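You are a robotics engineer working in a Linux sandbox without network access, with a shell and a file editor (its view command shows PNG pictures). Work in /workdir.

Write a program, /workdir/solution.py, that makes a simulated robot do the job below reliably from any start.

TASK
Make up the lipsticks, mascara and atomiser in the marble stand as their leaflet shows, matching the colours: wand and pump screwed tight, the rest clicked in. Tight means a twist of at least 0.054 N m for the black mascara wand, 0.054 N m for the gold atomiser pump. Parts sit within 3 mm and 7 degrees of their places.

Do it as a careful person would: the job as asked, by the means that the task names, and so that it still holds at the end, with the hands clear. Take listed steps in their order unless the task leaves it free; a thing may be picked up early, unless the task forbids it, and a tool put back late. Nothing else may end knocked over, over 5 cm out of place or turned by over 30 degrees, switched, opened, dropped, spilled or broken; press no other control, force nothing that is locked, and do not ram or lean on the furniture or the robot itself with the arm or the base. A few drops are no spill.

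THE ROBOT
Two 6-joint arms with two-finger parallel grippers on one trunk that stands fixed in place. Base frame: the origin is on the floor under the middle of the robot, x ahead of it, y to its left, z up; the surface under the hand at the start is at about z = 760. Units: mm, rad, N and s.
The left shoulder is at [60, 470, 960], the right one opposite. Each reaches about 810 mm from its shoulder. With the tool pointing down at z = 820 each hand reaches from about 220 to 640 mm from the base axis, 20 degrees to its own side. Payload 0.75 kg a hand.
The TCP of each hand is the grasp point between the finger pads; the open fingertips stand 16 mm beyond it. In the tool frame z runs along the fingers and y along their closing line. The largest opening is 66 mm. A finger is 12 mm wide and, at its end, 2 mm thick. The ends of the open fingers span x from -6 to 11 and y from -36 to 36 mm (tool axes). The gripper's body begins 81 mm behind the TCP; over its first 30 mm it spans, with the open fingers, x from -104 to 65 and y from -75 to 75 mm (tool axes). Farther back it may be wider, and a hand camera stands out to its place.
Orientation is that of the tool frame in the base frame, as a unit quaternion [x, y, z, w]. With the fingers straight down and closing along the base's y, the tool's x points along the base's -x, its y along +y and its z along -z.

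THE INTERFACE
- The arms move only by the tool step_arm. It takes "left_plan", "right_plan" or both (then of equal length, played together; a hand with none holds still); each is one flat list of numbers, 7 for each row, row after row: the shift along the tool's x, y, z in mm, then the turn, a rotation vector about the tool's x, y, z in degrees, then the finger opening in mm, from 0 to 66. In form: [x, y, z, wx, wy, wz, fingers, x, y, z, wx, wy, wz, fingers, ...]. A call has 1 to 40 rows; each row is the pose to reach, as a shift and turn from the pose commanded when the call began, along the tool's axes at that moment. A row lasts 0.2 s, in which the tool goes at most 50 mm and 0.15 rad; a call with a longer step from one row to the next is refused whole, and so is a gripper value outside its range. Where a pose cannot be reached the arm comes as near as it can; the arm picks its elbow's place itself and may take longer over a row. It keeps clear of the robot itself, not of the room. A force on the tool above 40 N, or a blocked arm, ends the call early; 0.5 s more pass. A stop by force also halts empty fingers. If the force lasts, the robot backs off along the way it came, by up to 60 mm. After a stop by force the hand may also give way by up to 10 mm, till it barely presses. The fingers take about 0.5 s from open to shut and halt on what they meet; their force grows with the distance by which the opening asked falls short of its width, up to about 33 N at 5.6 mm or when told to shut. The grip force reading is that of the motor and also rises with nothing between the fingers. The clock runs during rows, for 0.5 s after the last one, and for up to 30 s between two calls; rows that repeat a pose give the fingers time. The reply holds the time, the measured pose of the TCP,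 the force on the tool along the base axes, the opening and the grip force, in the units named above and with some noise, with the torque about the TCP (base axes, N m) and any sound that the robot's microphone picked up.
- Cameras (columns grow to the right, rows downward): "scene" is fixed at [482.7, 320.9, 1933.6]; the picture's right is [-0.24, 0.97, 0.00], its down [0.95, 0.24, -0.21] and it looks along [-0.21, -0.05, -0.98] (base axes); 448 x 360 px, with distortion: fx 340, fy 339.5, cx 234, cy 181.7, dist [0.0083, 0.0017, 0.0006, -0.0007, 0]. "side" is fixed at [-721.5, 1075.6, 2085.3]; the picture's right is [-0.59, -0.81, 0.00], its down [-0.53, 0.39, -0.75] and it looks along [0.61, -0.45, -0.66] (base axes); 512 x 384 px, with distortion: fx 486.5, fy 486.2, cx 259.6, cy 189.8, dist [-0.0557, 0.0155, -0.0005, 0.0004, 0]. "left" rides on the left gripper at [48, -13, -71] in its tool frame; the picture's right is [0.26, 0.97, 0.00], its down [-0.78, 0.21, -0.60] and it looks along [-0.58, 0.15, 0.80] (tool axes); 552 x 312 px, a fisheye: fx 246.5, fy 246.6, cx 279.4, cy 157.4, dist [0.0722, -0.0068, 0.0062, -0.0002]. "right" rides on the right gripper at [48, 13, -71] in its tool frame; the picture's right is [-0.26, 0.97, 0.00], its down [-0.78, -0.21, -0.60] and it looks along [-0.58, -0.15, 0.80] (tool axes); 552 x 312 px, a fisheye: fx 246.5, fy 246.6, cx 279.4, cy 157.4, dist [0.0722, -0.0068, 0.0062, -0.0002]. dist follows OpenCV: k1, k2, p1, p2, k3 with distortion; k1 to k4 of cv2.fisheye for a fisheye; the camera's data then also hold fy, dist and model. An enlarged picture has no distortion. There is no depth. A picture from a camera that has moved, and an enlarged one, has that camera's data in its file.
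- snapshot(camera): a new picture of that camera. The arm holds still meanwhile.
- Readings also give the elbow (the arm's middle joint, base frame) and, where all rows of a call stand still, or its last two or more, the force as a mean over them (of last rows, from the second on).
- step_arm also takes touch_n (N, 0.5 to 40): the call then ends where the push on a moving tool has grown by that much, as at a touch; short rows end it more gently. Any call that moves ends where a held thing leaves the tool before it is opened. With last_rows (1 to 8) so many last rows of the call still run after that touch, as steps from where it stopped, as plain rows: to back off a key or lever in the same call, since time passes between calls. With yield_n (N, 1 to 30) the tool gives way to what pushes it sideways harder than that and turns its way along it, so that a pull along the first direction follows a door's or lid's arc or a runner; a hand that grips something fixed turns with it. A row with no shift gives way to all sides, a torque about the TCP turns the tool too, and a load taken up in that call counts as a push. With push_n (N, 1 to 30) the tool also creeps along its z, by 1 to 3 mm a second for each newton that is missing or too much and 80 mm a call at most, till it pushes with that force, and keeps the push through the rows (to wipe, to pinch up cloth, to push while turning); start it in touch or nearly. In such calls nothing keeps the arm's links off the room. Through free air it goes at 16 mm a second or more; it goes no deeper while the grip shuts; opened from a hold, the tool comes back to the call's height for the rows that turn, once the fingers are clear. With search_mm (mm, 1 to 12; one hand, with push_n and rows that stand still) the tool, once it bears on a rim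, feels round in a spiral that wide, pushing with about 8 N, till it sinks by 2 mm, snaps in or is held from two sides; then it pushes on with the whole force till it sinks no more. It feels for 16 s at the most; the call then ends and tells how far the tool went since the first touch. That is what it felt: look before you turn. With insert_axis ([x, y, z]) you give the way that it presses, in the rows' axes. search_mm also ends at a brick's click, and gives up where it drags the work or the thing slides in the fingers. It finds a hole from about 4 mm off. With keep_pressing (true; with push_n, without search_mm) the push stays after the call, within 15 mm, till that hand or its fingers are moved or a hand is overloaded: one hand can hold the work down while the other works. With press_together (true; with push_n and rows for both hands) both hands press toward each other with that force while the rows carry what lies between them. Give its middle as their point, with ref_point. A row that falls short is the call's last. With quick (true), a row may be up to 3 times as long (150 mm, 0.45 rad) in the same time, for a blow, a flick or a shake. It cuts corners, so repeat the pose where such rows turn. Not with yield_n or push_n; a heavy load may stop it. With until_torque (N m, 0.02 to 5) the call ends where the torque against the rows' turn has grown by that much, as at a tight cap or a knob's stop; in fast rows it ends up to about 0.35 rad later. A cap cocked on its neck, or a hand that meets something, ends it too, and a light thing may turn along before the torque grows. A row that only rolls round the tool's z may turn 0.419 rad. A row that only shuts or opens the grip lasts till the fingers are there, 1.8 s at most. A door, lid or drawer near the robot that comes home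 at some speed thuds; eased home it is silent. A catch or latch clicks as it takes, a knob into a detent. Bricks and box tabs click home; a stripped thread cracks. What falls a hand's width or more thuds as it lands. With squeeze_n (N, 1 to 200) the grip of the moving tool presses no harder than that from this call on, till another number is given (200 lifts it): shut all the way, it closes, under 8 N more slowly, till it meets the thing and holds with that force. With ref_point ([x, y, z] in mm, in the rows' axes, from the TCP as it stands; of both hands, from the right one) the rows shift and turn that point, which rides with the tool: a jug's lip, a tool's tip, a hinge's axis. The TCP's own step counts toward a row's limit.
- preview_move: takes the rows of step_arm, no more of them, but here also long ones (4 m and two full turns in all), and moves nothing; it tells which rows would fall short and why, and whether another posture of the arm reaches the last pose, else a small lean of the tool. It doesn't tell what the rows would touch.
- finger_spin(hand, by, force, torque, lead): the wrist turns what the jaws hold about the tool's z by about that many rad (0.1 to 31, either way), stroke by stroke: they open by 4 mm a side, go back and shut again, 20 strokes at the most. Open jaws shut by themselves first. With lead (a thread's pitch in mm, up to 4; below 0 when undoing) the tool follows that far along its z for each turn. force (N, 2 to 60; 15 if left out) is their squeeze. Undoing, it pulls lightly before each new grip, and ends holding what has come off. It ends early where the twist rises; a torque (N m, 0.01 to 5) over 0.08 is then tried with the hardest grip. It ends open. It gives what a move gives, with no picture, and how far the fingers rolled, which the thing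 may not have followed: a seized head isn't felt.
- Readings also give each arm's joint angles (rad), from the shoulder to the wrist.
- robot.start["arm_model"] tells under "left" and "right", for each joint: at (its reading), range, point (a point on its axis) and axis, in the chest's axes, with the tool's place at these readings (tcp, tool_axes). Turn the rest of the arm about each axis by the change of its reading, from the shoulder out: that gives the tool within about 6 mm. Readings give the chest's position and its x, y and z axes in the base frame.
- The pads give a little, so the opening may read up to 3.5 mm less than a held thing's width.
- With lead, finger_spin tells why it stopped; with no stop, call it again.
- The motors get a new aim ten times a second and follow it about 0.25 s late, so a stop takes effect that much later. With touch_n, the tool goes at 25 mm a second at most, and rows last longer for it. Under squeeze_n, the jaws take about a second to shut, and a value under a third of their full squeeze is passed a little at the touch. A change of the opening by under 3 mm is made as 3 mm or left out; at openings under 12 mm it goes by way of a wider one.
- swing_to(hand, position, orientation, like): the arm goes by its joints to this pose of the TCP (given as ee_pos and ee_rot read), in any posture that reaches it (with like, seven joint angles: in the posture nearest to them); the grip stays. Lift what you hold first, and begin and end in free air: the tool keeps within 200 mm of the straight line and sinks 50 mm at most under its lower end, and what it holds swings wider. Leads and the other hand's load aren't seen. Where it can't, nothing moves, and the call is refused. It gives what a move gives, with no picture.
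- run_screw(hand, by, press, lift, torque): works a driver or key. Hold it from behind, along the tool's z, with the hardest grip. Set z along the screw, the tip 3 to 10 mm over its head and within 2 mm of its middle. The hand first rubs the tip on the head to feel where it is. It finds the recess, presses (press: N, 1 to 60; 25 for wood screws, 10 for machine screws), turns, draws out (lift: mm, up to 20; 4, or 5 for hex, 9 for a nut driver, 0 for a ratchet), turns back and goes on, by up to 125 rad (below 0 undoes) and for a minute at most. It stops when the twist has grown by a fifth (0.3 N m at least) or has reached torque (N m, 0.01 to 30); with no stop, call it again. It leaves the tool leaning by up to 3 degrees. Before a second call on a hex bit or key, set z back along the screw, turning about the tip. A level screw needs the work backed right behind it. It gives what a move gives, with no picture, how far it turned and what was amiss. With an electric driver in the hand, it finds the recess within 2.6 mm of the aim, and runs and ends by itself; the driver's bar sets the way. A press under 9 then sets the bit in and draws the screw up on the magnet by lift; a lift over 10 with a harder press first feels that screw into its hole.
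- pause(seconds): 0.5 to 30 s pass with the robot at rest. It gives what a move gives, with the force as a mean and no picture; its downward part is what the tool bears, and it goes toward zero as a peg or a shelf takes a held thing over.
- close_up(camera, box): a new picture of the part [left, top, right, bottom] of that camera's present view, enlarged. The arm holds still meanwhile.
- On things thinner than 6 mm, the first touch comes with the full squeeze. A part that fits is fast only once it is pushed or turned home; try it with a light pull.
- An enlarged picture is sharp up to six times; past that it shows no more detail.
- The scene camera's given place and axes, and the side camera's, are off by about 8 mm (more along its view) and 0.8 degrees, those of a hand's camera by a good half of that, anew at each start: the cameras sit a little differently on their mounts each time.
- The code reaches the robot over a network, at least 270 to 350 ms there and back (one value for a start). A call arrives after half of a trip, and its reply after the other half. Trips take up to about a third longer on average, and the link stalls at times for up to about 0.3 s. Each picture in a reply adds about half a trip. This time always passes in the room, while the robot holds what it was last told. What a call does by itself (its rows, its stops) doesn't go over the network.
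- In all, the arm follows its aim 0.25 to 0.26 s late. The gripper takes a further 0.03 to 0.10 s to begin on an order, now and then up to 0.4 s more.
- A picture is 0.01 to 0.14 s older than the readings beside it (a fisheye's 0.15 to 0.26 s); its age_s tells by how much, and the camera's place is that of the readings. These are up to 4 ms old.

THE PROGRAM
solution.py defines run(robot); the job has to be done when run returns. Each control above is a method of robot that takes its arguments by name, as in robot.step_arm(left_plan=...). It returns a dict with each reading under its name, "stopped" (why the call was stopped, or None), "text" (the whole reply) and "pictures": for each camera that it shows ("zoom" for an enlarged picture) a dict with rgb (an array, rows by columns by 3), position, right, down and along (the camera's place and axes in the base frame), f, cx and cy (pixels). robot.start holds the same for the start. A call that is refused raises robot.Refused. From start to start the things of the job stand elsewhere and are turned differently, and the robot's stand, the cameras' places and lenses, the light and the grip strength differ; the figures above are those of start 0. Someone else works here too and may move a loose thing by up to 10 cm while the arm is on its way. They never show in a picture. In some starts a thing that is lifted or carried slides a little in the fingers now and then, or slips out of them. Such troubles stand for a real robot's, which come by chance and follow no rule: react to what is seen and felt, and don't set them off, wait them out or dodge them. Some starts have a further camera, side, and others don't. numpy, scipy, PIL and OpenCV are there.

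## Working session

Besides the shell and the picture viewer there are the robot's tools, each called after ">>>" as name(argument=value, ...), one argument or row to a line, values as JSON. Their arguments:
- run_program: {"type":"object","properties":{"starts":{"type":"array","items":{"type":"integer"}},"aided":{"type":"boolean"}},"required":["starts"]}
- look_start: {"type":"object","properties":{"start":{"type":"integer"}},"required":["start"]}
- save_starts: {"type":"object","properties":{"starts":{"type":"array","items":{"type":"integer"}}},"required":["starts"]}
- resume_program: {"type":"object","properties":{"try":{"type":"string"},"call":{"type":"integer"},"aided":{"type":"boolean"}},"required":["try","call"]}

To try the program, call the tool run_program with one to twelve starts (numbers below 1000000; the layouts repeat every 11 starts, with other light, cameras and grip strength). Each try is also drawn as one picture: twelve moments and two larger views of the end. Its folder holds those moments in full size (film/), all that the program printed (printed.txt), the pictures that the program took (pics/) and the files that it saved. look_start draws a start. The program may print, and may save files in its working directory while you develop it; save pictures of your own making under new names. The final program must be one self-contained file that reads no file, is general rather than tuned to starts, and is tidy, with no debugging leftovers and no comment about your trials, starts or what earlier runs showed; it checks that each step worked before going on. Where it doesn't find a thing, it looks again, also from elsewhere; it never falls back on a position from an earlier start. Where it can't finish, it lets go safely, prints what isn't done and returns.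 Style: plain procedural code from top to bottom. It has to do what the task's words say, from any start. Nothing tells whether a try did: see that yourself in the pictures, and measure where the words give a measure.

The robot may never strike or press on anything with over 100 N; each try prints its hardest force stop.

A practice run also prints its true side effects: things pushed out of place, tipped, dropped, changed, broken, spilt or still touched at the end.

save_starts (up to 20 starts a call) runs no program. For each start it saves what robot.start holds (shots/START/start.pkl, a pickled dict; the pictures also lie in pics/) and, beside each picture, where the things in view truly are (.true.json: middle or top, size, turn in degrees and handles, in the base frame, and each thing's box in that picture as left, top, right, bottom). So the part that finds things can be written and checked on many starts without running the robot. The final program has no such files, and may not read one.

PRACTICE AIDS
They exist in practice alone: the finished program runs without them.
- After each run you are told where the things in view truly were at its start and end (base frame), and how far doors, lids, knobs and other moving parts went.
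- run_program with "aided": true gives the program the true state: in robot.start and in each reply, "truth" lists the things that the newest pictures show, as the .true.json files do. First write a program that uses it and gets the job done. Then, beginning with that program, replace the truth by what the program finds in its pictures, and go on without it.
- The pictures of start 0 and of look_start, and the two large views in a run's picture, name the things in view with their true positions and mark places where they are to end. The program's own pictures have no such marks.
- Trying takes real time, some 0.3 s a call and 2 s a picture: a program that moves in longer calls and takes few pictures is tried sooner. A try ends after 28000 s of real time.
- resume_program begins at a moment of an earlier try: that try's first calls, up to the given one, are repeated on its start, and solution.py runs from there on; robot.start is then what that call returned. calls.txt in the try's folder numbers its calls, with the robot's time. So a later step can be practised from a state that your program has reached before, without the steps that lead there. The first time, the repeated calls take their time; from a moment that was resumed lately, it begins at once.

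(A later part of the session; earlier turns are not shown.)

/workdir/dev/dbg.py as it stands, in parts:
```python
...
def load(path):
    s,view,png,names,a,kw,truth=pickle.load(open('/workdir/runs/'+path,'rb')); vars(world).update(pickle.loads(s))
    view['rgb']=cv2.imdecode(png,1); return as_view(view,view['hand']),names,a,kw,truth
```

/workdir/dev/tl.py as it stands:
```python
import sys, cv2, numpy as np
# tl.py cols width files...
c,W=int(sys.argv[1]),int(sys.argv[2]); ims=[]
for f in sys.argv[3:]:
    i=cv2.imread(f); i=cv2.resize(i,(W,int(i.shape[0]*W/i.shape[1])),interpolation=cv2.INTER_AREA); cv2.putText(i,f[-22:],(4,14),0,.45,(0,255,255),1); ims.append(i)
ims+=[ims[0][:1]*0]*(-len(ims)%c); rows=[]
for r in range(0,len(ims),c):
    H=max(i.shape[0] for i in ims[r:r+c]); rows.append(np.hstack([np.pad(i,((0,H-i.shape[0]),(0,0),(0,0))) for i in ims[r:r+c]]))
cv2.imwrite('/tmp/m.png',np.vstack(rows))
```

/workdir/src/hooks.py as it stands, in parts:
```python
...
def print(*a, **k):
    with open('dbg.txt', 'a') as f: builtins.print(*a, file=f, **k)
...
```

>>> run_program(
  starts=[6,7],
  aided=true,
)

```text
start 6: the program ran to its end; ended at 4632 s after 1368 calls; force stops 0; side effects: ts pump is still touched; picture: runs/029_start6/film.png
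truly, at the start (base frame, mm): marble stand middle [485.0, 178.0, 777.0], turned -108.0 degrees; red lipstick case middle [342.0, -108.0, 784.0], turned -104.0 degrees; purple lipstick case middle [483.0, -23.0, 784.0], turned -104.0 degrees; black mascara barrel middle [469.0, -79.0, 795.0], turned -104.0 degrees; teal atomiser flask middle [385.0, -178.0, 796.0], turned -104.0 degrees; red lipstick refill middle [413.0, -65.0, 795.0], turned -104.0 degrees; purple lipstick refill middle [356.0, -52.0, 795.0], turned -104.0 degrees; red lipstick cover middle [370.0, 5.0, 786.0], turned -104.0 degrees; purple lipstick cover middle [426.0, -9.0, 786.0], turned -104.0 degrees; white mascara neck middle [329.0, -164.0, 775.0], turned -104.0 degrees; black mascara wand middle [455.0, -136.0, 825.0], turned -104.0 degrees; gold atomiser pump middle [441.0, -192.0, 820.0], turned -104.0 degrees; teal atomiser cover middle [399.0, -122.0, 776.0], turned -104.0 degrees; refill block middle [408.0, -94.0, 794.0], turned -104.0 degrees; eye pencil middle [719.0, 82.0, 835.0], turned -89.0 degrees
truly, at the end (base frame, mm): marble stand middle [485.0, 178.0, 777.0], turned -108.0 degrees; red lipstick case middle [513.0, 264.0, 791.0], turned -18.0 degrees; purple lipstick case middle [494.0, 207.0, 791.0], turned -108.0 degrees; black mascara barrel middle [476.0, 150.0, 802.0], turned -21.0 degrees; teal atomiser flask middle [457.0, 93.0, 803.0], turned -18.0 degrees; red lipstick refill middle [513.0, 264.0, 818.0], turned -48.0 degrees; purple lipstick refill middle [494.0, 207.0, 818.0], turned -48.0 degrees; red lipstick cover middle [513.0, 264.0, 832.0], turned -42.0 degrees; purple lipstick cover middle [494.0, 207.0, 832.0], turned -45.0 degrees; white mascara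 neck middle [476.0, 150.0, 834.0], turned -46.0 degrees; black mascara wand middle [476.0, 150.0, 829.0], turned -117.0 degrees; gold atomiser pump middle [341.0, -214.0, 903.0], turned 15.0 degrees; teal atomiser cover middle [395.0, -122.0, 776.0], turned -103.0 degrees; refill block middle [404.0, -94.0, 794.0], turned -103.0 degrees; lipstick cap middle [738.0, 206.0, 806.0], turned 174.0 degrees; lipstick cap middle [737.0, 181.0, 816.0], turned 172.0 degrees
not done: ['pump', 'teal cover']

start 7: the program ran to its end; ended at 1177 s after 736 calls; force stops 0; side effects: none; picture: runs/029_start7/film.png
truly, at the start (base frame, mm): marble stand middle [475.0, 176.0, 777.0], turned -105.0 degrees; red lipstick case middle [326.0, -118.0, 784.0], turned -85.0 degrees; purple lipstick case middle [430.0, 9.0, 784.0], turned -85.0 degrees; black mascara barrel middle [436.0, -49.0, 795.0], turned -85.0 degrees; teal atomiser flask middle [389.0, -170.0, 796.0], turned -85.0 degrees; red lipstick refill middle [378.0, -54.0, 795.0], turned -85.0 degrees; purple lipstick refill middle [320.0, -60.0, 795.0], turned -85.0 degrees; red lipstick cover middle [315.0, -2.0, 786.0], turned -85.0 degrees; purple lipstick cover middle [372.0, 3.0, 786.0], turned -85.0 degrees; white mascara neck middle [331.0, -175.0, 775.0], turned -85.0 degrees; black mascara wand middle [441.0, -107.0, 825.0], turned -85.0 degrees; gold atomiser pump middle [447.0, -164.0, 820.0], turned -85.0 degrees; teal atomiser cover middle [383.0, -112.0, 776.0], turned -85.0 degrees; refill block middle [383.0, -83.0, 794.0], turned -85.0 degrees
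truly, at the end (base frame, mm): marble stand middle [475.0, 176.0, 777.0], turned -105.0 degrees; red lipstick case middle [498.0, 262.0, 791.0], turned -15.0 degrees; purple lipstick case middle [482.0, 205.0, 791.0], turned -105.0 degrees; black mascara barrel middle [467.0, 147.0, 802.0], turned -15.0 degrees; teal atomiser flask middle [452.0, 88.0, 803.0], turned -15.0 degrees; red lipstick refill middle [498.0, 262.0, 818.0], turned -41.0 degrees; purple lipstick refill middle [482.0, 205.0, 818.0], turned -44.0 degrees; red lipstick cover middle [498.0, 262.0, 832.0], turned -35.0 degrees; purple lipstick cover middle [347.0, 120.0, 771.0], turned -36.0 degrees; white mascara neck middle [331.0, -177.0, 775.0], turned -84.0 degrees; black mascara wand middle [440.0, -107.0, 825.0], turned -84.0 degrees; gold atomiser pump middle [446.0, -165.0, 820.0], turned -84.0 degrees; teal atomiser cover middle [383.0, -113.0, 776.0], turned -84.0 degrees; refill block middle [382.0, -84.0, 794.0], turned -84.0 degrees; make-up set leaflet middle [453.0, 598.0, 893.0], turned -107.0 degrees; lipstick cap middle [738.0, 206.0, 806.0], turned 174.0 degrees
not done: ['purple cover', 'neck', 'wand', 'pump', 'teal cover']
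```

```bash
cd /workdir/runs; for d in 029_*; do echo "#### $d"; grep -vE '^  fit|lowered|aimed|at grasp|in hand|set down|MARK hover|MARK round|heard: snap' $d/dbg.txt | cut -c1-150 | sed 's/np.float64//g'; done
```

```text
#### 029_start6
== MARK surveyed call 22
seated red case [ 0.11  0.09 11.6 ] [(0.99), (0.96)] [([513.0, 263.0, 791.0], 0)]
== MARK done red case True call 74
seated purple case [ 0.04  0.01 11.5 ] [(0.85), (0.85)] [([494.0, 207.0, 791.0], 0)]
== MARK done purple case True call 124
seated barrel [-0.05 -0.   12.44] [(0.6), (0.29)] [([476.0, 150.0, 802.0], 0)]
== MARK done barrel True call 173
seated flask [-0.13  0.03 11.82] [(0.72), (0.46)] [([457.0, 93.0, 803.0], 0)]
== MARK done flask True call 218
  pushed 12 [-0.68  0.97 16.19] []
  pushed 22 [-1.07  1.28 14.93] ['snap']
seated red refill [-0.22  0.08 15.93] [(0.51)] [([513.0, 264.0, 818.0], 0)]
== MARK done red refill True call 273
  pushed 12 [-1.16 -0.06 14.91] ['snap']
seated purple refill [-0.01 -0.15 15.98] [(0.45)] [([494.0, 207.0, 818.0], 0)]
== MARK done purple refill True call 328
  pushed 12 [-0.86  0.39 23.44] []
  pushed 22 [-1.46 -0.15 22.63] []
  pushed 30 [-1.35 -0.26 21.81] ['snap']
seated red cover [ 0.18 -0.04 22.07] [(0.64)] [([513.0, 264.0, 832.0], 0)]
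== MARK done red cover True call 385
  pushed 12 [-0.23  0.61 22.  ] ['snap']
seated purple cover [ 0.13  0.1  22.13] [(0.69)] [([494.0, 207.0, 832.0], 0)]
== MARK done purple cover True call 435
  pushed 12 [-0.26 -0.52 53.95] []
  pushed 22 [-0.38 -0.44 53.72] []
  pushed 30 [-0.77 -0.16 52.13] ['snap']
seated neck [-0.03 -0.24 51.97] [(0.71)] [([475.0, 150.0, 834.0], 0)]
== MARK done neck True call 487
transfer wand left 50.0
seated wand [  0.07  -0.01 -32.86] [(0.75), (0.71)] [([476.0, 149.0, 835.0], 0)]
  from the side [  0.09  -0.03 -33.52]
  stroke 0 0.063 [ 0.01 -0.02  0.07  0.08  0.03] 30.9
  stroke 1 0.063 [-0.03  0.01  0.03  0.06  0.02] 30.9
  stroke 2 0.063 [-0.05  0.01 -0.    0.07 -0.01] 30.9
  stroke 3 0.063 [-0.   -0.    0.02  0.04 -0.  ] 30.9
  stroke 4 0.063 [ 0.03  0.04 -0.01  0.07 -0.  ] 30.9
  stroke 5 0.063 [ 0.01 -0.03 -0.02 -0.    0.02] 30.9
  stroke 6 0.063 [0.07 0.02 0.02 0.19 0.17] 30.9
screwed wand [ -0.1    0.02 -38.6 ] [([476.0, 150.0, 829.0], 0)]
== MARK done wand True call 598
transfer pump right 40.0
pump: the right hand missed the pump
  candidate block [ 440.99 -192.05  821.04] 0.0 0.33
  candidate table [ 638.65 -379.57  770.44] 1.6 0.21
  candidate table [ 583.91 -380.6   770.4 ] 1.6 0.15
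  candidate table [ 480.72 -215.87  770.4 ] 1.6 0.08
  candidate flask [460.51  93.02 820.55] 0.0 0.23
  candidate table [463.61  26.67 770.39] 1.6 0.19
  candidate table [522.91 -17.77 770.4 ] 1.6 0.23
  candidate table [214.68  -9.92 770.37] 1.6 0.36
  candidate block [ 441.89 -192.01  820.67] 0.0 0.35
  candidate table [417.54  95.86 770.4 ] 1.6 0.19
  candidate table [393.43  41.63 770.4 ] 1.6 0.14
  candidate table [ 352.96 -214.24  770.41] 1.6 0.16
  candidate block [ 442.09 -191.77  821.02] 0.0 0.26
  candidate flask [460.47  93.23 822.75] 0.0 0.23
  candidate table [ 429.61 -256.11  770.42] 1.6 0.08
  candidate table [408.86  91.7  770.39] 1.6 0.29
  candidate table [395.56  75.26 770.41] 1.6 0.23
  candidate block [ 441.96 -191.86  821.17] 0.0 0.26
  candidate flask [460.37  93.12 823.35] 0.0 0.1
  candidate table [403.68  59.22 770.39] 1.6 0.16
  candidate table [ 234.22 -174.41  770.42] 1.6 0.23
  candidate table [458.79  17.96 770.38] 1.6 0.14
  candidate table [431.47 180.08 770.43] 1.6 0.14
  candidate table [445.57 202.35 770.4 ] 1.6 0.19
  candidate table [237.44 255.72 770.4 ] 1.6 0.2
  candidate table [438.13 189.09 770.4 ] 1.6 0.21
  candidate table [445.94 205.22 770.4 ] 1.6 0.25
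  candidate table [453.87 232.63 770.39] 1.6 0.3
  candidate flask [460.09  93.36 823.08] 0.0 0.07
  candidate table [503.36  16.13 770.37] 1.6 0.34
  candidate table [374.37  84.46 770.39] 1.6 0.06
  candidate table [414.72  99.48 770.38] 1.6 0.18
  candidate flask [460.04  93.27 823.6 ] 0.0 0.15
  candidate table [565.08 114.11 770.38] 1.6 0.08
  candidate table [461.21 313.88 770.39] 1.6 0.16
  candidate table [474.51 285.65 770.4 ] 1.6 0.32
  candidate table [442.62 524.26 770.4 ] 1.6 0.12
  candidate table [469.89 413.97 770.39] 1.6 0.08
  candidate table [399.69 522.48 770.41] 1.6 0.14
pump: the pump is nowhere to be seen
  candidate table [431.35 179.78 770.41] 1.6 0.22
  candidate table [445.77 199.06 770.38] 1.6 0.1
  candidate table [294.92 166.48 770.4 ] 1.6 0.07
  candidate block [ 441.82 -191.69  821.21] 0.0 0.26
  candidate table [403.    59.31 770.41] 1.6 0.14
  candidate table [463.76  19.44 770.4 ] 1.6 0.1
  candidate table [ 235.62 -175.5   770.39] 1.6 0.26
  candidate block [ 442.   -191.5   821.07] 0.0 0.32
  candidate flask [460.12  93.22 822.7 ] 0.0 0.16
  candidate table [ 429.24 -257.29  770.38] 1.6 0.52
  candidate table [409.32  52.88 770.4 ] 1.6 0.3
  candidate table [420.66  43.74 770.41] 1.6 0.21
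found pump table [ 429.24 -257.29  770.38] 1.57 [([440.0, -191.0, 820.0], 0)]
pump: neither hand reaches both the pump and its seat
  candidate block [ 440.85 -191.79  820.77] 0.0 0.42
  candidate table [ 639.76 -379.2   770.41] 1.6 0.21
  candidate table [ 586.86 -380.44  770.36] 1.6 0.23
found pump block [ 440.85 -191.79  820.77] 0.01 [([440.0, -191.0, 820.0], 0)]
transfer pump right 40.0
pump: the right hand missed the pump
  candidate block [ 440.7  -191.25  819.87] 0.0 0.16
  candidate table [ 619.33 -378.8   770.41] 1.6 0.2
  candidate table [ 582.81 -379.02  770.4 ] 1.6 0.16
  candidate table [ 440.77 -317.61  770.4 ] 1.6 0.26
  candidate flask [459.92  93.32 820.14] 0.0 0.18
  candidate table [464.35  29.06 770.4 ] 1.6 0.15
  candidate table [521.96 -16.94 770.4 ] 1.6 0.28
  candidate block [ 441.38 -191.68  820.97] 0.0 0.05
  candidate table [390.6   44.4  770.39] 1.6 0.17
  candidate table [419.71  99.14 770.42] 1.6 0.21
  candidate table [409.23  60.3  770.4 ] 1.6 0.08
  candidate block [ 441.43 -191.63  820.1 ] 0.0 0.22
  candidate flask [459.97  93.34 822.41] 0.0 0.25
  candidate table [410.21  51.35 770.39] 1.6 0.28
  candidate table [ 429.87 -254.74  770.4 ] 1.6 0.11
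  candidate table [420.12  44.02 770.4 ] 1.6 0.16
  candidate block [ 441.57 -191.77  820.57] 0.0 0.23
  candidate flask [459.92  93.34 823.71] 0.0 0.14
  candidate table [402.85  59.56 770.42] 1.6 0.13
  candidate table [ 232.83 -178.74  770.45] 1.6 0.29
  candidate table [460.37  17.92 770.42] 1.6 0.14
  candidate table [422.79 169.36 770.41] 1.6 0.15
  candidate table [431.26 180.57 770.4 ] 1.6 0.17
  candidate table [443.32 198.45 770.4 ] 1.6 0.18
  candidate table [439.27 190.9  770.4 ] 1.6 0.25
  candidate table [577.09 145.72 770.39] 1.6 0.11
  candidate flask [459.9   93.38 823.55] 0.0 0.24
  candidate table [505.4   16.55 770.39] 1.6 0.28
  candidate table [523.73  16.45 770.41] 1.6 0.24
  candidate table [374.44  84.28 770.4 ] 1.6 0.07
  candidate flask [459.9   93.34 823.15] 0.0 0.15
  candidate table [563.17 113.85 770.38] 1.6 0.1
  candidate table [476.78 289.33 770.41] 1.6 0.37
  candidate table [461.45 313.49 770.4 ] 1.6 0.17
  candidate table [442.75 524.87 770.4 ] 1.6 0.16
  candidate table [470.18 414.6  770.39] 1.6 0.08
  candidate table [399.46 538.01 770.41] 1.6 0.18
pump: the pump is nowhere to be seen
  candidate table [430.51 180.42 770.39] 1.6 0.18
  candidate table [382.4   85.95 770.4 ] 1.6 0.15
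  candidate table [197.21 245.81 770.39] 1.6 0.26
  candidate block [ 441.47 -191.83  820.55] 0.0 0.24
  candidate table [402.83  59.3  770.4 ] 1.6 0.12
  candidate table [460.59  17.63 770.43] 1.6 0.11
  candidate table [422.09  41.61 770.4 ] 1.6 0.22
  candidate block [ 441.58 -191.82  820.19] 0.0 0.28
  candidate flask [459.89  93.11 823.4 ] 0.0 0.24
  candidate table [409.24  53.42 770.41] 1.6 0.24
  candidate table [ 428.85 -255.29  770.4 ] 1.6 0.12
  candidate table [520.17 -55.7  770.39] 1.6 0.12
  candidate block [ 441.52 -191.9   820.77] 0.0 0.05
  candidate table [392.75  41.92 770.4 ] 1.6 0.19
  candidate table [ 352.91 -213.99  770.4 ] 1.6 0.19
  candidate table [ 392.74 -241.15  770.4 ] 1.6 0.3
  candidate table [440.21 192.14 770.42] 1.6 0.21
  candidate table [572.   143.07 770.39] 1.6 0.02
  candidate flask [459.85  93.17 823.56] 0.0 0.15
  candidate table [564.6  113.14 770.39] 1.6 0.06
  candidate table [472.89 282.9  770.41] 1.6 0.28
  candidate table [480.25 292.73 770.39] 1.6 0.19
  candidate flask [459.89  93.23 822.37] 0.0 0.14
  candidate table [474.08  24.8  770.4 ] 1.6 0.15
  candidate table [516.81  18.27 770.39] 1.6 0.19
  candidate table [219.16 -19.54 770.41] 1.6 0.23
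  candidate flask [459.9   93.25 823.18] 0.0 0.12
  candidate table [502.39  19.2  770.4 ] 1.6 0.4
  candidate table [524.47  17.31 770.41] 1.6 0.22
  candidate block [ 441.27 -191.34  819.82] 0.0 0.1
  candidate table [ 480.84 -217.97  770.4 ] 1.6 0.07
  candidate table [ 606.79 -379.43  770.42] 1.6 0.2
  candidate table [ 440.6  -318.89  770.4 ] 1.6 0.21
  candidate table [443.   521.44 770.39] 1.6 0.16
  candidate table [469.87 415.05 770.4 ] 1.6 0.05
  candidate table [398.35 536.44 770.4 ] 1.6 0.17
pump: the pump is nowhere to be seen
  candidate table [422.84 169.55 770.4 ] 1.6 0.13
  candidate table [430.98 180.64 770.4 ] 1.6 0.18
  candidate table [297.02 165.55 770.41] 1.6 0.13
  candidate block [ 441.57 -191.72  820.3 ] 0.0 0.28
  candidate flask [460.18  93.14 823.23] 0.0 0.1
  candidate table [402.77  59.38 770.4 ] 1.6 0.15
  candidate table [ 237.04 -175.33  770.42] 1.6 0.29
  candidate table [458.5   17.93 770.4 ] 1.6 0.11
  candidate block [ 441.6  -191.77  820.24] 0.0 0.32
  candidate flask [460.06  93.11 822.57] 0.0 0.2
  candidate table [519.94 -57.7  770.39] 1.6 0.04
  candidate table [408.38  53.75 770.4 ] 1.6 0.33
  candidate table [ 428.45 -256.9   770.37] 1.6 0.49
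found pump table [ 428.45 -256.9   770.37] 1.57 [([438.0, -191.0, 820.0], 0)]
pump: neither hand reaches both the pump and its seat
  candidate block [ 440.92 -191.57  820.19] 0.0 0.2
  candidate table [ 631.69 -379.37  770.42] 1.6 0.24
  candidate table [ 587.87 -380.04  770.4 ] 1.6 0.16
  candidate table [ 441.44 -317.39  770.41] 1.6 0.23
  candidate block [ 441.18 -192.14  820.98] 0.0 0.76
  candidate table [393.41  41.63 770.41] 1.6 0.14
  candidate table [409.5   61.12 770.4 ] 1.6 0.13
  candidate table [ 313.43 -252.86  770.42] 1.6 0.13
found pump block [ 441.18 -192.14  820.98] 0.0 [([438.0, -191.0, 820.0], 0)]
transfer pump right 40.0
pump: the right hand missed the pump
  candidate table [ 626.1  -379.24  770.41] 1.6 0.17
  candidate table [ 597.12 -380.56  770.39] 1.6 0.2
  candidate table [ 441.64 -317.49  770.4 ] 1.6 0.24
  candidate flask [460.27  92.97 820.46] 0.0 0.2
  candidate table [472.37  25.81 770.39] 1.6 0.15
  candidate table [522.01 -17.49 770.41] 1.6 0.23
  candidate table [517.35  18.41 770.4 ] 1.6 0.25
  candidate table [ 353.64 -214.12  770.39] 1.6 0.19
  candidate table [410.37  61.42 770.4 ] 1.6 0.11
  candidate table [ 313.6  -251.46  770.39] 1.6 0.07
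  candidate block [ 441.64 -191.74  819.58] 0.0 0.3
  candidate flask [460.2   93.21 823.11] 0.0 0.22
  candidate table [411.09  51.77 770.4 ] 1.6 0.16
  candidate table [520.1  -56.48 770.39] 1.6 0.03
  candidate table [419.99  42.39 770.4 ] 1.6 0.16
  candidate block [ 441.68 -191.9   819.96] 0.0 0.26
  candidate table [406.43  58.38 770.4 ] 1.6 0.16
  candidate table [ 235.67 -175.78  770.39] 1.6 0.19
  candidate table [462.32  19.11 770.42] 1.6 0.18
  candidate table [423.66 169.31 770.4 ] 1.6 0.15
  candidate table [448.95 204.59 770.39] 1.6 0.17
  candidate table [431.78 180.02 770.38] 1.6 0.17
  candidate table [440.11 191.99 770.41] 1.6 0.24
  candidate table [444.99 206.57 770.39] 1.6 0.27
  candidate flask [460.07  93.34 823.28] 0.0 0.16
  candidate table [505.29  17.09 770.39] 1.6 0.27
  candidate table [374.72  85.45 770.4 ] 1.6 0.09
  candidate flask [460.04  93.28 823.2 ] 0.0 0.15
  candidate table [461.29 311.69 770.39] 1.6 0.13
  candidate table [477.04 289.54 770.4 ] 1.6 0.47
found pump table [477.04 289.54 770.4 ] 1.56 [([438.0, -190.0, 820.0], 0)]
pump: neither hand reaches both the pump and its seat
  candidate table [442.35 525.35 770.4 ] 1.6 0.2
  candidate table [399.28 521.   770.4 ] 1.6 0.11
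  candidate table [469.61 419.77 770.4 ] 1.6 0.13
  candidate flask [459.57  93.48 823.67] 0.0 0.22
  candidate table [565.51 113.95 770.41] 1.6 0.05
  candidate table [472.25 287.13 770.4 ] 1.6 0.36
  candidate table [479.09 294.36 770.37] 1.6 0.12
  candidate flask [459.72  93.39 823.4 ] 0.0 0.29
  candidate table [502.37  16.4  770.41] 1.6 0.34
  candidate table [524.11  16.09 770.41] 1.6 0.19
  candidate table [374.68  86.98 770.4 ] 1.6 0.08
  candidate table [383.01 235.83 770.39] 1.6 0.2
  candidate table [440.48 192.27 770.44] 1.6 0.3
  candidate table [422.44 169.51 770.4 ] 1.6 0.11
  candidate table [431.05 180.41 770.4 ] 1.6 0.18
  candidate table [444.08 198.91 770.38] 1.6 0.15
  candidate block [ 441.67 -191.47  819.65] 0.0 0.14
  candidate flask [459.86  93.58 823.3 ] 0.0 0.14
  candidate table [408.56  54.48 770.4 ] 1.6 0.27
  candidate table [402.19  75.73 770.39] 1.6 0.14
  candidate table [ 429.08 -255.79  770.41] 1.6 0.09
  candidate block [ 441.68 -191.6   820.05] 0.0 0.2
  candidate table [402.47  59.62 770.4 ] 1.6 0.21
  candidate table [ 238.77 -181.22  770.43] 1.6 0.22
  candidate table [478.27  13.07 770.4 ] 1.6 0.12
  candidate flask [460.12  93.51 822.14] 0.0 0.12
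  candidate table [474.29  24.6  770.4 ] 1.6 0.12
  candidate table [221.51 -16.9  770.39] 1.6 0.17
  candidate table [517.42  18.78 770.4 ] 1.6 0.18
  candidate table [393.8   44.06 770.4 ] 1.6 0.19
  candidate table [412.08  60.21 770.39] 1.6 0.11
  candidate block [ 441.5  -191.67  820.53] 0.0 0.09
  candidate table [ 624.62 -379.31  770.4 ] 1.6 0.17
  candidate table [ 481.98 -216.7   770.4 ] 1.6 0.07
  candidate table [ 449.72 -256.39  770.39] 1.6 0.03
pump: the pump is nowhere to be seen
  candidate table [431.69 180.12 770.4 ] 1.6 0.24
  candidate table [442.49 198.33 770.39] 1.6 0.22
  candidate table [236.6  257.35 770.41] 1.6 0.19
  candidate block [ 441.52 -191.53  819.96] 0.0 0.2
  candidate flask [459.97  93.29 823.15] 0.0 0.14
  candidate table [406.68  58.34 770.41] 1.6 0.22
  candidate table [ 236.91 -175.01  770.41] 1.6 0.18
  candidate table [ 214.24 -220.25  770.43] 1.6 0.18
  candidate block [ 441.57 -191.53  819.42] 0.0 0.3
  candidate flask [459.86  93.2  822.66] 0.0 0.15
  candidate table [411.6   52.61 770.4 ] 1.6 0.34
  candidate table [ 430.04 -254.14  770.4 ] 1.6 0.09
  candidate table [519.95 -55.03 770.39] 1.6 0.09
  candidate table [418.1   95.41 770.39] 1.6 0.28
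  candidate table [393.32  44.2  770.4 ] 1.6 0.17
  candidate table [409.82  60.72 770.39] 1.6 0.22
  candidate flask [459.75  93.19 821.87] 0.0 0.12
  candidate table [439.12 191.96 770.41] 1.6 0.23
  candidate table [444.32 206.46 770.39] 1.6 0.26
  candidate flask [459.78  93.24 823.02] 0.0 0.23
  candidate table [564.07 113.04 770.4 ] 1.6 0.05
  candidate table [472.8  285.4  770.39] 1.6 0.36
  candidate table [481.73 294.26 770.41] 1.6 0.33
  candidate flask [459.97  93.33 823.1 ] 0.0 0.2
< truncated lines 299-318 >
...27  59.67 770.41] 1.6 0.12
  candidate table [ 214.02 -218.69  770.37] 1.6 0.26
  candidate table [ 235.32 -174.93  770.41] 1.6 0.18
  candidate block [ 441.53 -191.61  819.55] 0.0 0.34
  candidate flask [459.87  93.33 822.79] 0.0 0.21
  candidate table [519.43 -60.33 770.38] 1.6 0.07
  candidate table [ 429.75 -253.99  770.4 ] 1.6 0.11
  candidate table [413.29  52.02 770.39] 1.6 0.23
  candidate table [393.55  44.04 770.4 ] 1.6 0.17
  candidate table [ 353.11 -213.79  770.4 ] 1.6 0.14
  candidate table [ 394.44 -241.2   770.41] 1.6 0.4
found pump table [ 394.44 -241.2   770.41] 1.57 [([438.0, -190.0, 820.0], 0)]
pump: neither hand reaches both the pump and its seat
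  candidate block [ 441.15 -191.89  820.92] 0.0 0.21
  candidate table [ 625.76 -379.1   770.41] 1.6 0.18
  candidate table [ 582.18 -379.23  770.4 ] 1.6 0.16
  candidate table [ 658.22 -314.52  770.42] 1.6 0.22
  candidate block [ 441.05 -191.72  819.91] 0.0 1.0
  candidate table [393.08  42.04 770.39] 1.6 0.21
  candidate table [ 352.77 -214.03  770.41] 1.6 0.2
  candidate table [418.8  117.15 770.41] 1.6 0.2
found pump block [ 441.05 -191.72  819.91] 0.0 [([438.0, -190.0, 820.0], 0)]
transfer pump right 40.0
pump: the right hand missed the pump
  candidate block [ 440.68 -190.67  820.43] 0.0 0.13
  candidate table [ 632.02 -379.21  770.41] 1.6 0.26
  candidate table [ 439.99 -317.72  770.4 ] 1.6 0.23
  candidate table [ 481.71 -218.18  770.41] 1.6 0.08
  candidate flask [460.07  93.52 820.59] 0.0 0.2
  candidate table [465.53  26.52 770.41] 1.6 0.25
  candidate table [517.42  19.25 770.4 ] 1.6 0.22
  candidate block [ 441.35 -191.61  819.84] 0.0 0.25
  candidate table [393.23  42.94 770.4 ] 1.6 0.14
  candidate table [410.55  61.46 770.4 ] 1.6 0.12
  candidate table [ 339.47 -275.87  770.39] 1.6 0.15
  candidate block [ 441.51 -191.5   819.82] 0.0 0.29
  candidate flask [459.99  93.6  822.66] 0.0 0.18
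  candidate table [409.48  54.4  770.41] 1.6 0.28
  candidate table [420.11  43.59 770.41] 1.6 0.15
  candidate table [ 429.94 -255.18  770.41] 1.6 0.15
  candidate block [ 441.64 -191.6   820.34] 0.0 0.24
  candidate flask [459.99  93.45 823.49] 0.0 0.05
  candidate table [407.06  58.37 770.42] 1.6 0.14
  candidate table [ 238.26 -180.23  770.41] 1.6 0.22
  candidate table [ 220.83 -192.46  770.4 ] 1.6 0.24
  candidate table [424.1  169.05 770.4 ] 1.6 0.16
  candidate table [430.94 180.68 770.39] 1.6 0.14
  candidate table [444.43 198.51 770.39] 1.6 0.2
  candidate table [439.83 191.79 770.41] 1.6 0.21
  candidate table [446.02 206.42 770.42] 1.6 0.25
  candidate flask [460.08  93.6  822.93] 0.0 0.21
  candidate table [505.6   17.08 770.38] 1.6 0.34
  candidate table [524.73  16.66 770.4 ] 1.6 0.22
  candidate table [563.63 161.   770.4 ] 1.6 0.13
  candidate flask [460.03  93.58 823.27] 0.0 0.15
  candidate table [563.7  114.48 770.38] 1.6 0.05
  candidate table [474.14 285.24 770.41] 1.6 0.28
  candidate table [461.06 311.99 770.39] 1.6 0.17
  candidate table [469.21 418.49 770.43] 1.6 0.13
  candidate table [442.59 525.82 770.4 ] 1.6 0.21
  candidate table [398.15 526.14 770.4 ] 1.6 0.13
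pump: the pump is nowhere to be seen
  candidate table [423.88 168.72 770.39] 1.6 0.16
  candidate table [434.27 179.32 770.34] 1.6 0.18
  candidate table [458.92  18.82 770.4 ] 1.6 0.12
  candidate block [ 441.61 -191.45  820.07] 0.0 0.33
  candidate table [402.68  59.57 770.4 ] 1.6 0.08
  candidate table [ 233.78 -175.12  770.41] 1.6 0.18
  candidate table [459.66  17.89 770.41] 1.6 0.09
  candidate block [ 441.6  -191.59  820.53] 0.0 0.47
  candidate flask [459.86  93.2  823.68] 0.0 0.16
  candidate table [ 427.93 -254.37  770.38] 1.6 0.07
  candidate table [420.93  41.41 770.4 ] 1.6 0.23
  candidate table [519.66 -55.96 770.39] 1.6 0.09
found pump block [ 441.6  -191.59  820.53] 0.01 [([438.0, -190.0, 820.0], 0)]
transfer pump right 40.0
pump: the right hand missed the pump
  candidate block [ 440.86 -191.05  821.33] 0.0 0.12
  candidate table [ 635.36 -378.95  770.4 ] 1.6 0.26
  candidate table [ 598.25 -379.98  770.39] 1.6 0.2
  candidate table [ 586.97 -379.55  770.41] 1.6 0.26
  candidate flask [460.15  93.32 820.32] 0.0 0.17
  candidate table [472.62  25.91 770.39] 1.6 0.19
  candidate table [523.38 -18.12 770.4 ] 1.6 0.25
  candidate table [ 665.52 -289.29  770.4 ] 1.6 0.06
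  candidate block [ 441.62 -191.82  820.06] 0.0 0.25
  candidate table [391.44  42.69 770.4 ] 1.6 0.14
  candidate table [ 315.38 -244.88  770.4 ] 1.6 0.09
  candidate table [ 352.06 -216.92  770.39] 1.6 0.07
  candidate block [ 441.81 -191.74  820.99] 0.0 0.62
  candidate flask [460.06  93.41 823.36] 0.0 0.16
  candidate table [409.46  53.69 770.4 ] 1.6 0.28
  candidate table [ 428.44 -254.53  770.4 ] 1.6 0.07
  candidate table [519.61 -56.67 770.39] 1.6 0.11
found pump block [ 441.81 -191.74  820.99] 0.01 [([439.0, -190.0, 820.0], 0)]
transfer pump right 40.0
pump: the right hand missed the pump
== MARK done pump False call 1366
#### 029_start7
== MARK surveyed call 22
seated red case [ 0.02  0.07 11.99] [(0.88), (0.88)] [([497.0, 263.0, 791.0], 0)]
== MARK done red case True call 72
seated purple case [ 0.08 -0.05 12.73] [(0.86), (0.89)] [([482.0, 205.0, 791.0], 0)]
== MARK done purple case True call 123
seated barrel [-0.06 -0.07 12.71] [(0.59), (0.38)] [([467.0, 147.0, 802.0], 0)]
== MARK done barrel True call 175
seated flask [ 0.11  0.06 12.09] [(0.74), (0.42)] [([452.0, 88.0, 803.0], 0)]
== MARK done flask True call 222
  pushed 12 [-0.3   0.65 15.69] []
  pushed 22 [-0.82  0.49 14.93] ['snap']
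seated red refill [-0.17 -0.05 15.97] [(0.6)] [([497.0, 263.0, 818.0], 0)]
== MARK done red refill True call 274
  pushed 12 [-1.22 -0.25 14.56] []
  pushed 22 [-1.28 -0.29 13.59] ['snap']
seated purple refill [-0.09 -0.1  15.98] [(0.36)] [([482.0, 205.0, 818.0], 0)]
== MARK done purple refill True call 327
  pushed 12 [ 0.68 -0.27 23.72] []
  pushed 22 [ 0.52 -0.31 23.49] []
  pushed 30 [-0.03 -0.28 22.55] ['snap']
seated red cover [ 0.23 -0.21 22.09] [(0.71)] [([498.0, 262.0, 832.0], 0)]
== MARK done red cover True call 391
purple cover: the purple cover is not where it was
  candidate table [343.76 111.91 781.5 ] 0.0 0.36
  candidate table [361.54  99.   781.5 ] 0.0 0.17
  candidate table [350.79  83.96 781.5 ] 0.0 0.1
  candidate table [349.6  120.35 771.17] 1.6 0.69
  candidate table [349.59 120.3  771.18] 1.6 0.74
  candidate table [345.99 123.   771.2 ] 1.6 0.18
found purple cover table [349.59 120.3  771.18] 1.59 [([347.0, 120.0, 771.0], 89)]
purple cover: the purple cover is out of reach
  candidate block [373.27   1.7  786.98] 0.0 0.06
  candidate purple refill [484.58 204.57 835.64] 0.0 0.16
  candidate table [340.7  112.17 781.5 ] 0.0 0.21
  candidate table [359.43 134.13 781.5 ] 0.0 0.1
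  candidate table [349.22 120.24 771.17] 1.6 0.07
  candidate table [349.39 120.11 771.17] 1.6 0.07
  candidate table [365.1  123.56 771.21] 1.6 0.12
  candidate table [343.95 112.22 781.5 ] 0.0 0.37
  candidate table [334.74  99.52 781.5 ] 0.0 0.19
  candidate table [365.13 103.75 781.5 ] 0.0 0.22
  candidate table [349.54 120.73 771.18] 1.6 0.61
  candidate table [349.55 120.72 771.17] 1.6 0.65
  candidate table [332.39 114.77 771.2 ] 1.6 0.38
found purple cover table [349.55 120.72 771.17] 1.56 [([347.0, 120.0, 771.0], 89)]
purple cover: the purple cover is out of reach
  candidate block [373.37   1.65 786.28] 0.0 0.08
  candidate table [340.59 111.72 781.5 ] 0.0 0.29
  candidate table [359.49 133.64 781.5 ] 0.0 0.16
  candidate table [349.16  61.51 781.5 ] 0.0 0.01
  candidate table [349.45 120.16 771.16] 1.6 0.06
  candidate table [349.51 120.08 771.16] 1.6 0.05
  candidate table [346.42 121.13 771.19] 1.6 0.12
  candidate purple refill [484.78 204.54 834.21] 0.0 0.06
  candidate table [535.29 248.85 781.5 ] 0.0 0.09
  candidate table [531.95 200.37 781.5 ] 0.0 0.0
  candidate table [532.26 205.73 771.21] 1.6 0.15
  candidate table [532.26 206.08 771.18] 1.6 0.18
  candidate table [535.62 190.94 771.21] 1.6 0.0
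  candidate table [343.86 112.02 781.5 ] 0.0 0.39
  candidate table [334.15  98.65 781.5 ] 0.0 0.29
  candidate table [393.73 130.18 781.5 ] 0.0 0.17
  candidate table [349.64 120.63 771.18] 1.6 0.59
  candidate table [349.62 120.58 771.17] 1.6 0.6
  candidate table [331.78 114.27 771.19] 1.6 0.24
found purple cover table [349.62 120.58 771.17] 1.58 [([347.0, 120.0, 771.0], 89)]
purple cover: the purple cover is out of reach
  candidate block [373.57   1.51 787.42] 0.0 0.09
  candidate table [341.7 108.8 781.5] 0.0 0.11
  candidate table [359.21 133.5  781.5 ] 0.0 0.12
  candidate table [349.28 120.27 771.2 ] 1.6 0.5
  candidate table [349.29 120.31 771.18] 1.6 0.32
  candidate table [351.77 121.02 771.21] 1.6 0.15
found purple cover table [349.28 120.27 771.2 ] 1.58 [([347.0, 120.0, 771.0], 89)]
purple cover: the purple cover is out of reach
  candidate block [373.51   1.56 786.88] 0.0 0.1
  candidate purple refill [484.93 204.41 835.58] 0.0 0.31
  candidate table [340.7  112.63 781.5 ] 0.0 0.26
  candidate table [358.22 132.24 781.5 ] 0.0 0.08
  candidate table [340.19 144.88 781.5 ] 0.0 0.13
  candidate table [349.76 120.02 771.15] 1.6 0.04
  candidate table [349.72 120.01 771.17] 1.6 0.04
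  candidate table [350.48 122.44 771.21] 1.6 0.23
  candidate table [344.12 112.2  781.5 ] 0.0 0.35
  candidate table [334.31  99.38 781.5 ] 0.0 0.22
  candidate table [394.24 130.13 781.5 ] 0.0 0.14
  candidate table [349.93 120.61 771.16] 1.6 0.6
  candidate table [349.99 120.64 771.15] 1.6 0.62
  candidate table [332.76 115.32 771.23] 1.6 0.2
found purple cover table [349.99 120.64 771.15] 1.55 [([347.0, 120.0, 771.0], 89)]
purple cover: the purple cover is out of reach
  candidate block [373.35   1.69 786.58] 0.0 0.05
  candidate purple refill [484.97 204.53 835.73] 0.0 0.25
  candidate table [341.74 110.87 781.5 ] 0.0 0.16
  candidate table [358.95 133.17 781.5 ] 0.0 0.12
  candidate table [354.19  61.55 781.5 ] 0.0 0.0
  candidate table [349.51 120.37 771.19] 1.6 0.45
  candidate table [349.53 120.4  771.18] 1.6 0.35
  candidate table [350.86 119.27 771.2 ] 1.6 0.21
found purple cover table [349.51 120.37 771.19] 1.57 [([347.0, 120.0, 771.0], 89)]
purple cover: the purple cover is out of reach
  candidate purple refill [485.19 204.3  835.76] 0.0 0.21
  candidate table [357.06 130.76 781.5 ] 0.0 0.13
  candidate table [349.58 120.09 771.2 ] 1.6 0.48
  candidate table [349.58 120.11 771.19] 1.6 0.41
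  candidate table [351.62 118.53 771.2 ] 1.6 0.15
found purple cover table [349.58 120.09 771.2 ] 1.58 [([347.0, 120.0, 771.0], 89)]
purple cover: the purple cover is out of reach
  candidate block [373.86   1.61 787.3 ] 0.0 0.09
  candidate table [341.54 110.07 781.5 ] 0.0 0.22
  candidate table [359.29 133.28 781.5 ] 0.0 0.09
  candidate table [355.94  60.   781.5 ] 0.0 0.0
  candidate table [349.73 120.17 771.17] 1.6 0.11
  candidate table [349.7  120.12 771.16] 1.6 0.08
  candidate table [347.17 121.37 771.19] 1.6 0.14
  candidate table [344.29 111.92 781.5 ] 0.0 0.39
  candidate table [356.31  90.45 781.5 ] 0.0 0.33
  candidate table [356.95 141.36 781.5 ] 0.0 0.11
  candidate table [350.31 120.41 771.17] 1.6 0.65
  candidate table [350.32 120.39 771.18] 1.6 0.68
  candidate table [332.89 114.27 771.2 ] 1.6 0.35
found purple cover table [350.32 120.39 771.18] 1.55 [([347.0, 120.0, 771.0], 89)]
purple cover: the purple cover is out of reach
  candidate block [373.56   1.61 786.33] 0.0 0.11
  candidate purple refill [485.2  204.47 835.68] 0.0 0.25
  candidate table [341.43 111.37 781.5 ] 0.0 0.27
  candidate table [358.24 132.21 781.5 ] 0.0 0.12
  candidate table [341.43 145.91 781.5 ] 0.0 0.08
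  candidate table [349.57 120.29 771.16] 1.6 0.39
  candidate table [349.63 120.23 771.18] 1.6 0.15
  candidate table [351.65 120.68 771.2 ] 1.6 0.11
  candidate purple refill [485.17 204.35 833.06] 0.0 0.12
  candidate table [535.78 246.76 781.5 ] 0.0 0.15
  candidate table [534.98 200.64 781.5 ] 0.0 0.0
  candidate table [531.77 205.4  771.2 ] 1.6 0.04
  candidate table [531.77 205.28 771.19] 1.6 0.15
  candidate table [344.31 112.21 781.5 ] 0.0 0.37
  candidate table [334.73  99.22 781.5 ] 0.0 0.3
  candidate table [364.56 102.36 781.5 ] 0.0 0.29
  candidate table [350.21 120.74 771.18] 1.6 0.72
  candidate table [350.22 120.71 771.17] 1.6 0.69
  candidate table [345.34 123.44 771.19] 1.6 0.18
found purple cover table [350.21 120.74 771.18] 1.59 [([347.0, 120.0, 771.0], 89)]
purple cover: the purple cover is out of reach
  candidate table [341.16 112.65 781.5 ] 0.0 0.43
  candidate table [359.88 133.48 781.5 ] 0.0 0.06
  candidate table [349.92 120.12 771.2 ] 1.6 0.45
  candidate table [349.87 120.16 771.19] 1.6 0.42
  candidate table [365.74 123.44 771.2 ] 1.6 0.1
found purple cover table [349.92 120.12 771.2 ] 1.57 [([347.0, 120.0, 771.0], 89)]
purple cover: the purple cover is out of reach
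  candidate block [374.08   1.53 786.97] 0.0 0.09
  candidate purple refill [485.53 204.36 835.67] 0.0 0.13
  candidate table [342.17 110.53 781.5 ] 0.0 0.16
  candidate table [360.61 134.18 781.5 ] 0.0 0.18
  candidate table [342.3  146.59 781.5 ] 0.0 0.17
  candidate table [350.6  119.84 771.18] 1.6 0.73
  candidate table [350.55 119.94 771.17] 1.6 0.73
  candidate table [365.72 123.24 771.18] 1.6 0.08
found purple cover table [350.6  119.84 771.18] 1.57 [([347.0, 120.0, 771.0], 89)]
purple cover: the purple cover is out of reach
  candidate block [374.17   1.24 787.07] 0.0 0.15
  candidate table [353.58 127.27 781.5 ] 0.0 0.16
  candidate table [355.83  59.88 781.5 ] 0.0 0.01
  candidate table [342.84 144.32 781.5 ] 0.0 0.09
  candidate table [350.42 119.49 771.16] 1.6 0.08
  candidate table [350.41 119.57 771.15] 1.6 0.03
  candidate table [347.23 121.1  771.21] 1.6 0.15
  candidate table [344.71 111.71 781.5 ] 0.0 0.41
  candidate table [334.11  99.09 781.5 ] 0.0 0.25
  candidate table [363.97 100.44 781.5 ] 0.0 0.14
  candidate table [350.59 120.12 771.18] 1.6 0.72
  candidate table [350.63 120.1  771.19] 1.6 0.71
  candidate table [345.71 123.18 771.19] 1.6 0.22
found purple cover table [350.59 120.12 771.18] 1.59 [([347.0, 120.0, 771.0], 89)]
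purple cover: the purple cover is out of reach
  candidate block [374.16   1.33 787.29] 0.0 0.15
  candidate table [341.51 111.79 781.5 ] 0.0 0.27
  candidate table [360.01 133.33 781.5 ] 0.0 0.08
  candidate table [343.02 147.38 781.5 ] 0.0 0.15
  candidate table [350.28 119.69 771.16] 1.6 0.06
  candidate table [350.4  119.65 771.16] 1.6 0.11
  candidate table [351.75 117.34 771.2 ] 1.6 0.17
  candidate table [344.75 111.81 781.5 ] 0.0 0.35
  candidate table [333.85  99.84 781.5 ] 0.0 0.34
  candidate table [362.94  99.01 781.5 ] 0.0 0.22
  candidate table [350.6  120.19 771.17] 1.6 0.64
  candidate table [350.58 120.13 771.16] 1.6 0.62
  candidate table [333.4  114.47 771.21] 1.6 0.18
found purple cover table [350.6  120.19 771.17] 1.56 [([347.0, 120.0, 771.0], 89)]
purple cover: the purple cover is out of reach
== MARK done purple cover False call 735
```

```bash
cd /workdir/runs; grep -n -m1 -B14 -A3 'purple cover: the purple cover is not' 029_start7/dbg.txt | cut -c1-170; echo; grep -m1 -B5 'missed the pump' 029_start6/dbg.txt | cut -c1-170; python3 - <<'EOF'
import pickle
L=pickle.load(open('029_start6/log.pkl','rb'))
print([(n,r['right_finger_gap']) for n,k,kw,r in L if 600<n<616 and 'right_finger_gap' in r])
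L=pickle.load(open('029_start7/log.pkl','rb'))
for n,k,kw,r in L:
    if 398<n<422:
        t=[(t['centre'],t['tilt']) for t in r.get('truth',[]) if t['name']=='purple lipstick cover']
        print(n,k,[a[0] for a in kw if a.endswith('plan')],r.get('right_ee_pos'),r.get('right_finger_gap'),r.get('left_ee_pos'),t,[l for l in r['text'].split('\n') if 'heard' in l])
EOF
```

```text
240-  fit 145 #396 right z1.0 barrel(14) all 0.78 own 0.00 B 0.97 S 0.74 moved [-0.17 -0.31 -0.11] [-0.05  0.01 -0.01]
241-  fit 146 #398 right z1.0 purple cover(14) all 0.71 own 0.44 B 0.95 S 0.69 moved [-0.28 -0.14 -0.12] [0.01 0.03 0.04]
242-at grasp [-0.21  0.12  0.88  0.    0.   -0.01]
243-  fit 147 #405 right z1.6 purple cover(1) all 0.68 own 0.68 B -1.00 S -1.00 moved [-0.03 -0.09  0.15] [-1.24  0.61  0.04]
244-in hand [10.17  0.23 39.19] 21.0
245-  fit 148 #407 right z1.6 purple cover(1) all 0.72 own 0.72 B -1.00 S -1.00 moved [ 0.06  0.12 -0.11] [-0.07 -0.22  0.05]
246-  fit 149 #408 right z1.0 purple cover(14) all 0.73 own 0.68 B 1.00 S 0.80 moved [ 0.04  0.09 -0.08] [-0.   -0.13 -0.06]
247-set down [-0.29 -0.07 -0.34 -0.    0.   -0.  ]
248-  fit 150 #413 right z1.0 barrel(13) all 0.69 own 0.00 B 0.98 S 0.86 moved [-0.2   0.28  0.12] [ 0.06  0.03 -0.03]
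249-  fit 151 #413 right z1.0 purple cover(1) all 0.62 own 0.62 B -1.00 S -1.00 moved [ 0.81  0.21 -0.04] [ 0.    0.   -0.25]
250-  fit 152 #416 left z1.0 barrel(13) all 0.82 own 0.00 B 1.00 S 0.72 moved [ 0.43 -0.91  0.14] [-0.13 -0.08 -0.02]
251-  fit 153 #416 left z1.0 purple cover(1) all 0.77 own 0.77 B -1.00 S -1.00 moved [-0.12  0.02  0.11] [-0.03 -0.    0.03]
252-  fit 154 #418 left z1.0 barrel(13) all 0.92 own 0.00 B 0.98 S 0.86 moved [ 0.42 -0.58  0.41] [-0.05 -0.07 -0.08]
253-  fit 155 #418 left z1.0 purple cover(1) all 0.00 own 0.00 B -1.00 S -1.00 moved [-2.91  4.65 -0.  ] [0.   0.   0.09]
254:purple cover: the purple cover is not where it was
255-  fit 156 #425 right z1.0 pump(5) all 0.79 own 0.59 B 0.95 S -1.00 moved [ 0.8  -0.56 -0.15] [-0.06 -0.02 -0.02]
256-  fit 157 #428 left z1.0 barrel(8) all 0.73 own 0.89 B -1.00 S 0.90 moved [-0.18 -0.03 -0.48] [-0.    0.1   0.12]
257-  fit 158 #431 right z1.0 barrel(13) all 0.85 own 0.00 B 0.94 S 0.82 moved [ 0.44 -0.38 -0.42] [-0.01  0.   -0.14]

transfer pump right 40.0
  fit 200 #602 right z1.0 wand(14) all 0.67 own 0.00 B 0.63 S 0.00 moved [-1.96 -2.39 -2.54] [-0.27  0.03  0.18]
  fit 201 #604 right z1.0 wand(14) all 0.60 own 0.00 B 0.62 S 0.00 moved [ 0.12  0.03 -0.13] [-0.01 -0.01 -0.03]
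  fit 202 #606 right z1.0 pump(14) all 0.57 own 0.41 B 0.62 S 0.00 moved [ 0.2 -0.6 -0.3] [-0.07 -0.06  0.07]
at grasp [-0.87 -0.7  -0.41  0.    0.    0.  ]
pump: the right hand missed the pump
[(601, 27.0), (603, 27.0), (605, 27.0), (607, 27.0), (608, 19.5), (609, 19.5), (610, 19.5), (611, 35.4), (612, 35.4), (613, 66.0), (615, 66.0)]
399 step_arm ['r'] [371.0, 2.5, 807.8] 36.0 [369.3, 301.4, 940.7] [([371.0, 2.0, 786.0], 0)] []
400 step_arm ['r'] [370.9, 4.7, 809.3] 36.0 [369.2, 301.4, 940.7] [([371.0, 2.0, 786.0], 0)] []
401 step_arm ['r'] [371.4, 3.6, 807.4] 36.0 [369.1, 301.2, 940.8] [([371.0, 2.0, 786.0], 0)] []
402 step_arm ['r'] [370.8, 3.4, 806.6] 21.0 [369.0, 301.2, 940.8] [([372.0, 2.0, 787.0], 0)] []
403 step_arm ['r'] [369.8, 3.1, 815.1] 21.0 [368.9, 301.2, 940.8] [([370.0, 2.0, 795.0], 0)] []
404 step_arm ['r'] [369.2, 1.4, 864.9] 21.0 [368.8, 301.2, 940.9] [([369.0, 0.0, 845.0], 1)] []
405 close_up [] None None None [([369.0, 0.0, 845.0], 1)] []
406 step_arm ['r'] [296.3, 72.8, 828.5] 21.0 [368.7, 301.1, 941.0] [([297.0, 72.0, 808.0], 2)] []
407 close_up [] None None None [([297.0, 72.0, 808.0], 2)] []
408 snapshot [] None None None [([297.0, 72.0, 808.0], 2)] []
409 step_arm ['r'] [296.2, 69.4, 810.7] 21.0 [368.6, 301.1, 941.1] [([297.0, 68.0, 790.0], 2)] []
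410 step_arm ['r'] [296.5, 70.0, 802.1] 21.0 [368.5, 301.2, 941.3] [([298.0, 69.0, 782.0], 2)] []
411 step_arm ['r'] [296.8, 69.9, 802.2] 36.0 [368.5, 301.2, 941.4] [([299.0, 69.0, 782.0], 0)] []
412 step_arm ['r'] [296.7, 68.6, 843.0] 36.0 [368.5, 301.2, 941.4] [([299.0, 69.0, 782.0], 0)] []
413 snapshot [] None None None [([299.0, 69.0, 782.0], 0)] []
414 step_arm ['r'] [327.8, -219.4, 940.6] 36.0 [368.4, 301.1, 941.6] [([299.0, 69.0, 782.0], 0)] []
415 step_arm ['l'] [327.6, -219.8, 940.6] 36.0 [301.4, 72.7, 897.5] [([299.0, 69.0, 782.0], 0)] []
416 snapshot [] None None None [([299.0, 69.0, 782.0], 0)] []
417 step_arm ['l'] [327.6, -220.1, 940.5] 36.0 [302.5, 66.5, 847.2] [([344.0, 117.0, 772.0], 88)] []
418 snapshot [] None None None [([347.0, 120.0, 771.0], 89)] []
419 step_arm ['l'] [327.5, -220.2, 940.6] 36.0 [302.1, 66.8, 845.4] [([347.0, 120.0, 771.0], 89)] []
420 step_arm ['l'] [327.5, -220.4, 940.6] 36.0 [302.5, 67.8, 901.7] [([347.0, 120.0, 771.0], 89)] []
421 step_arm ['r'] [327.3, -220.6, 940.7] 52.0 [302.6, 67.5, 902.2] [([347.0, 120.0, 771.0], 89)] []
```

```bash
cd /workdir/runs; stat -c '%y %n' 029_start6/solution.py 029_start6/state_22.pkl 029_start6/state_598.pkl 029_start6/dbg.txt 029_start7/state_22.pkl 029_start7/state_391.pkl 029_start7/dbg.txt | cut -c12-19,36-; df -h /workdir | tail -1; grep -n -A1 -B1 'fit 16[0-9] ' 029_start7/dbg.txt | grep -v 'z1.0' | head -12 | cut -c1-110; python3 ../dev/tl.py 3 480 029_start7/fits/155.jpg $(grep -B1 -m2 -E 'candidate table .*1.6 0.(69|74)' 029_start7/dbg.txt | grep fit | awk '{printf "029_start7/fits/%03d.jpg ", $2}')
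```

```text
16:14:45 029_start6/solution.py
16:15:22 029_start6/state_22.pkl
16:49:05 029_start6/state_598.pkl
19:14:36 029_start6/dbg.txt
16:15:26 029_start7/state_22.pkl
16:35:27 029_start7/state_391.pkl
16:52:10 029_start7/dbg.txt
/dev/vda        252G  3.6G   78G   5% /
261:  fit 162 #432 right z2.1 purple cover(1) all 0.36 own 0.36 B -1.00 S -1.00 moved [ 0.14 -0.14  0.02] [ 0.
262-  candidate table [343.76 111.91 781.5 ] 0.0 0.36
264:  fit 164 #433 right z2.1 purple cover(1) all 0.17 own 0.17 B -1.00 S -1.00 moved [ 0.04 -0.28 -0.02] [-0.
265-  candidate table [361.54  99.   781.5 ] 0.0 0.17
267:  fit 166 #434 right z2.0 purple cover(1) all 0.10 own 0.10 B -1.00 S -1.00 moved [0.02 0.06 0.01] [0.   0
268-  candidate table [350.79  83.96 781.5 ] 0.0 0.1
270:  fit 168 #435 right z2.1 purple cover(1) all 0.69 own 0.69 B -1.00 S -1.00 moved [ 0.17 -0.07  0.15] [-0.
271-  candidate table [349.6  120.35 771.17] 1.6 0.69
273-  fit 170 #436 right z2.1 purple cover(1) all 0.74 own 0.74 B -1.00 S -1.00 moved [-0.23  0.01 -0.19] [-0.
```

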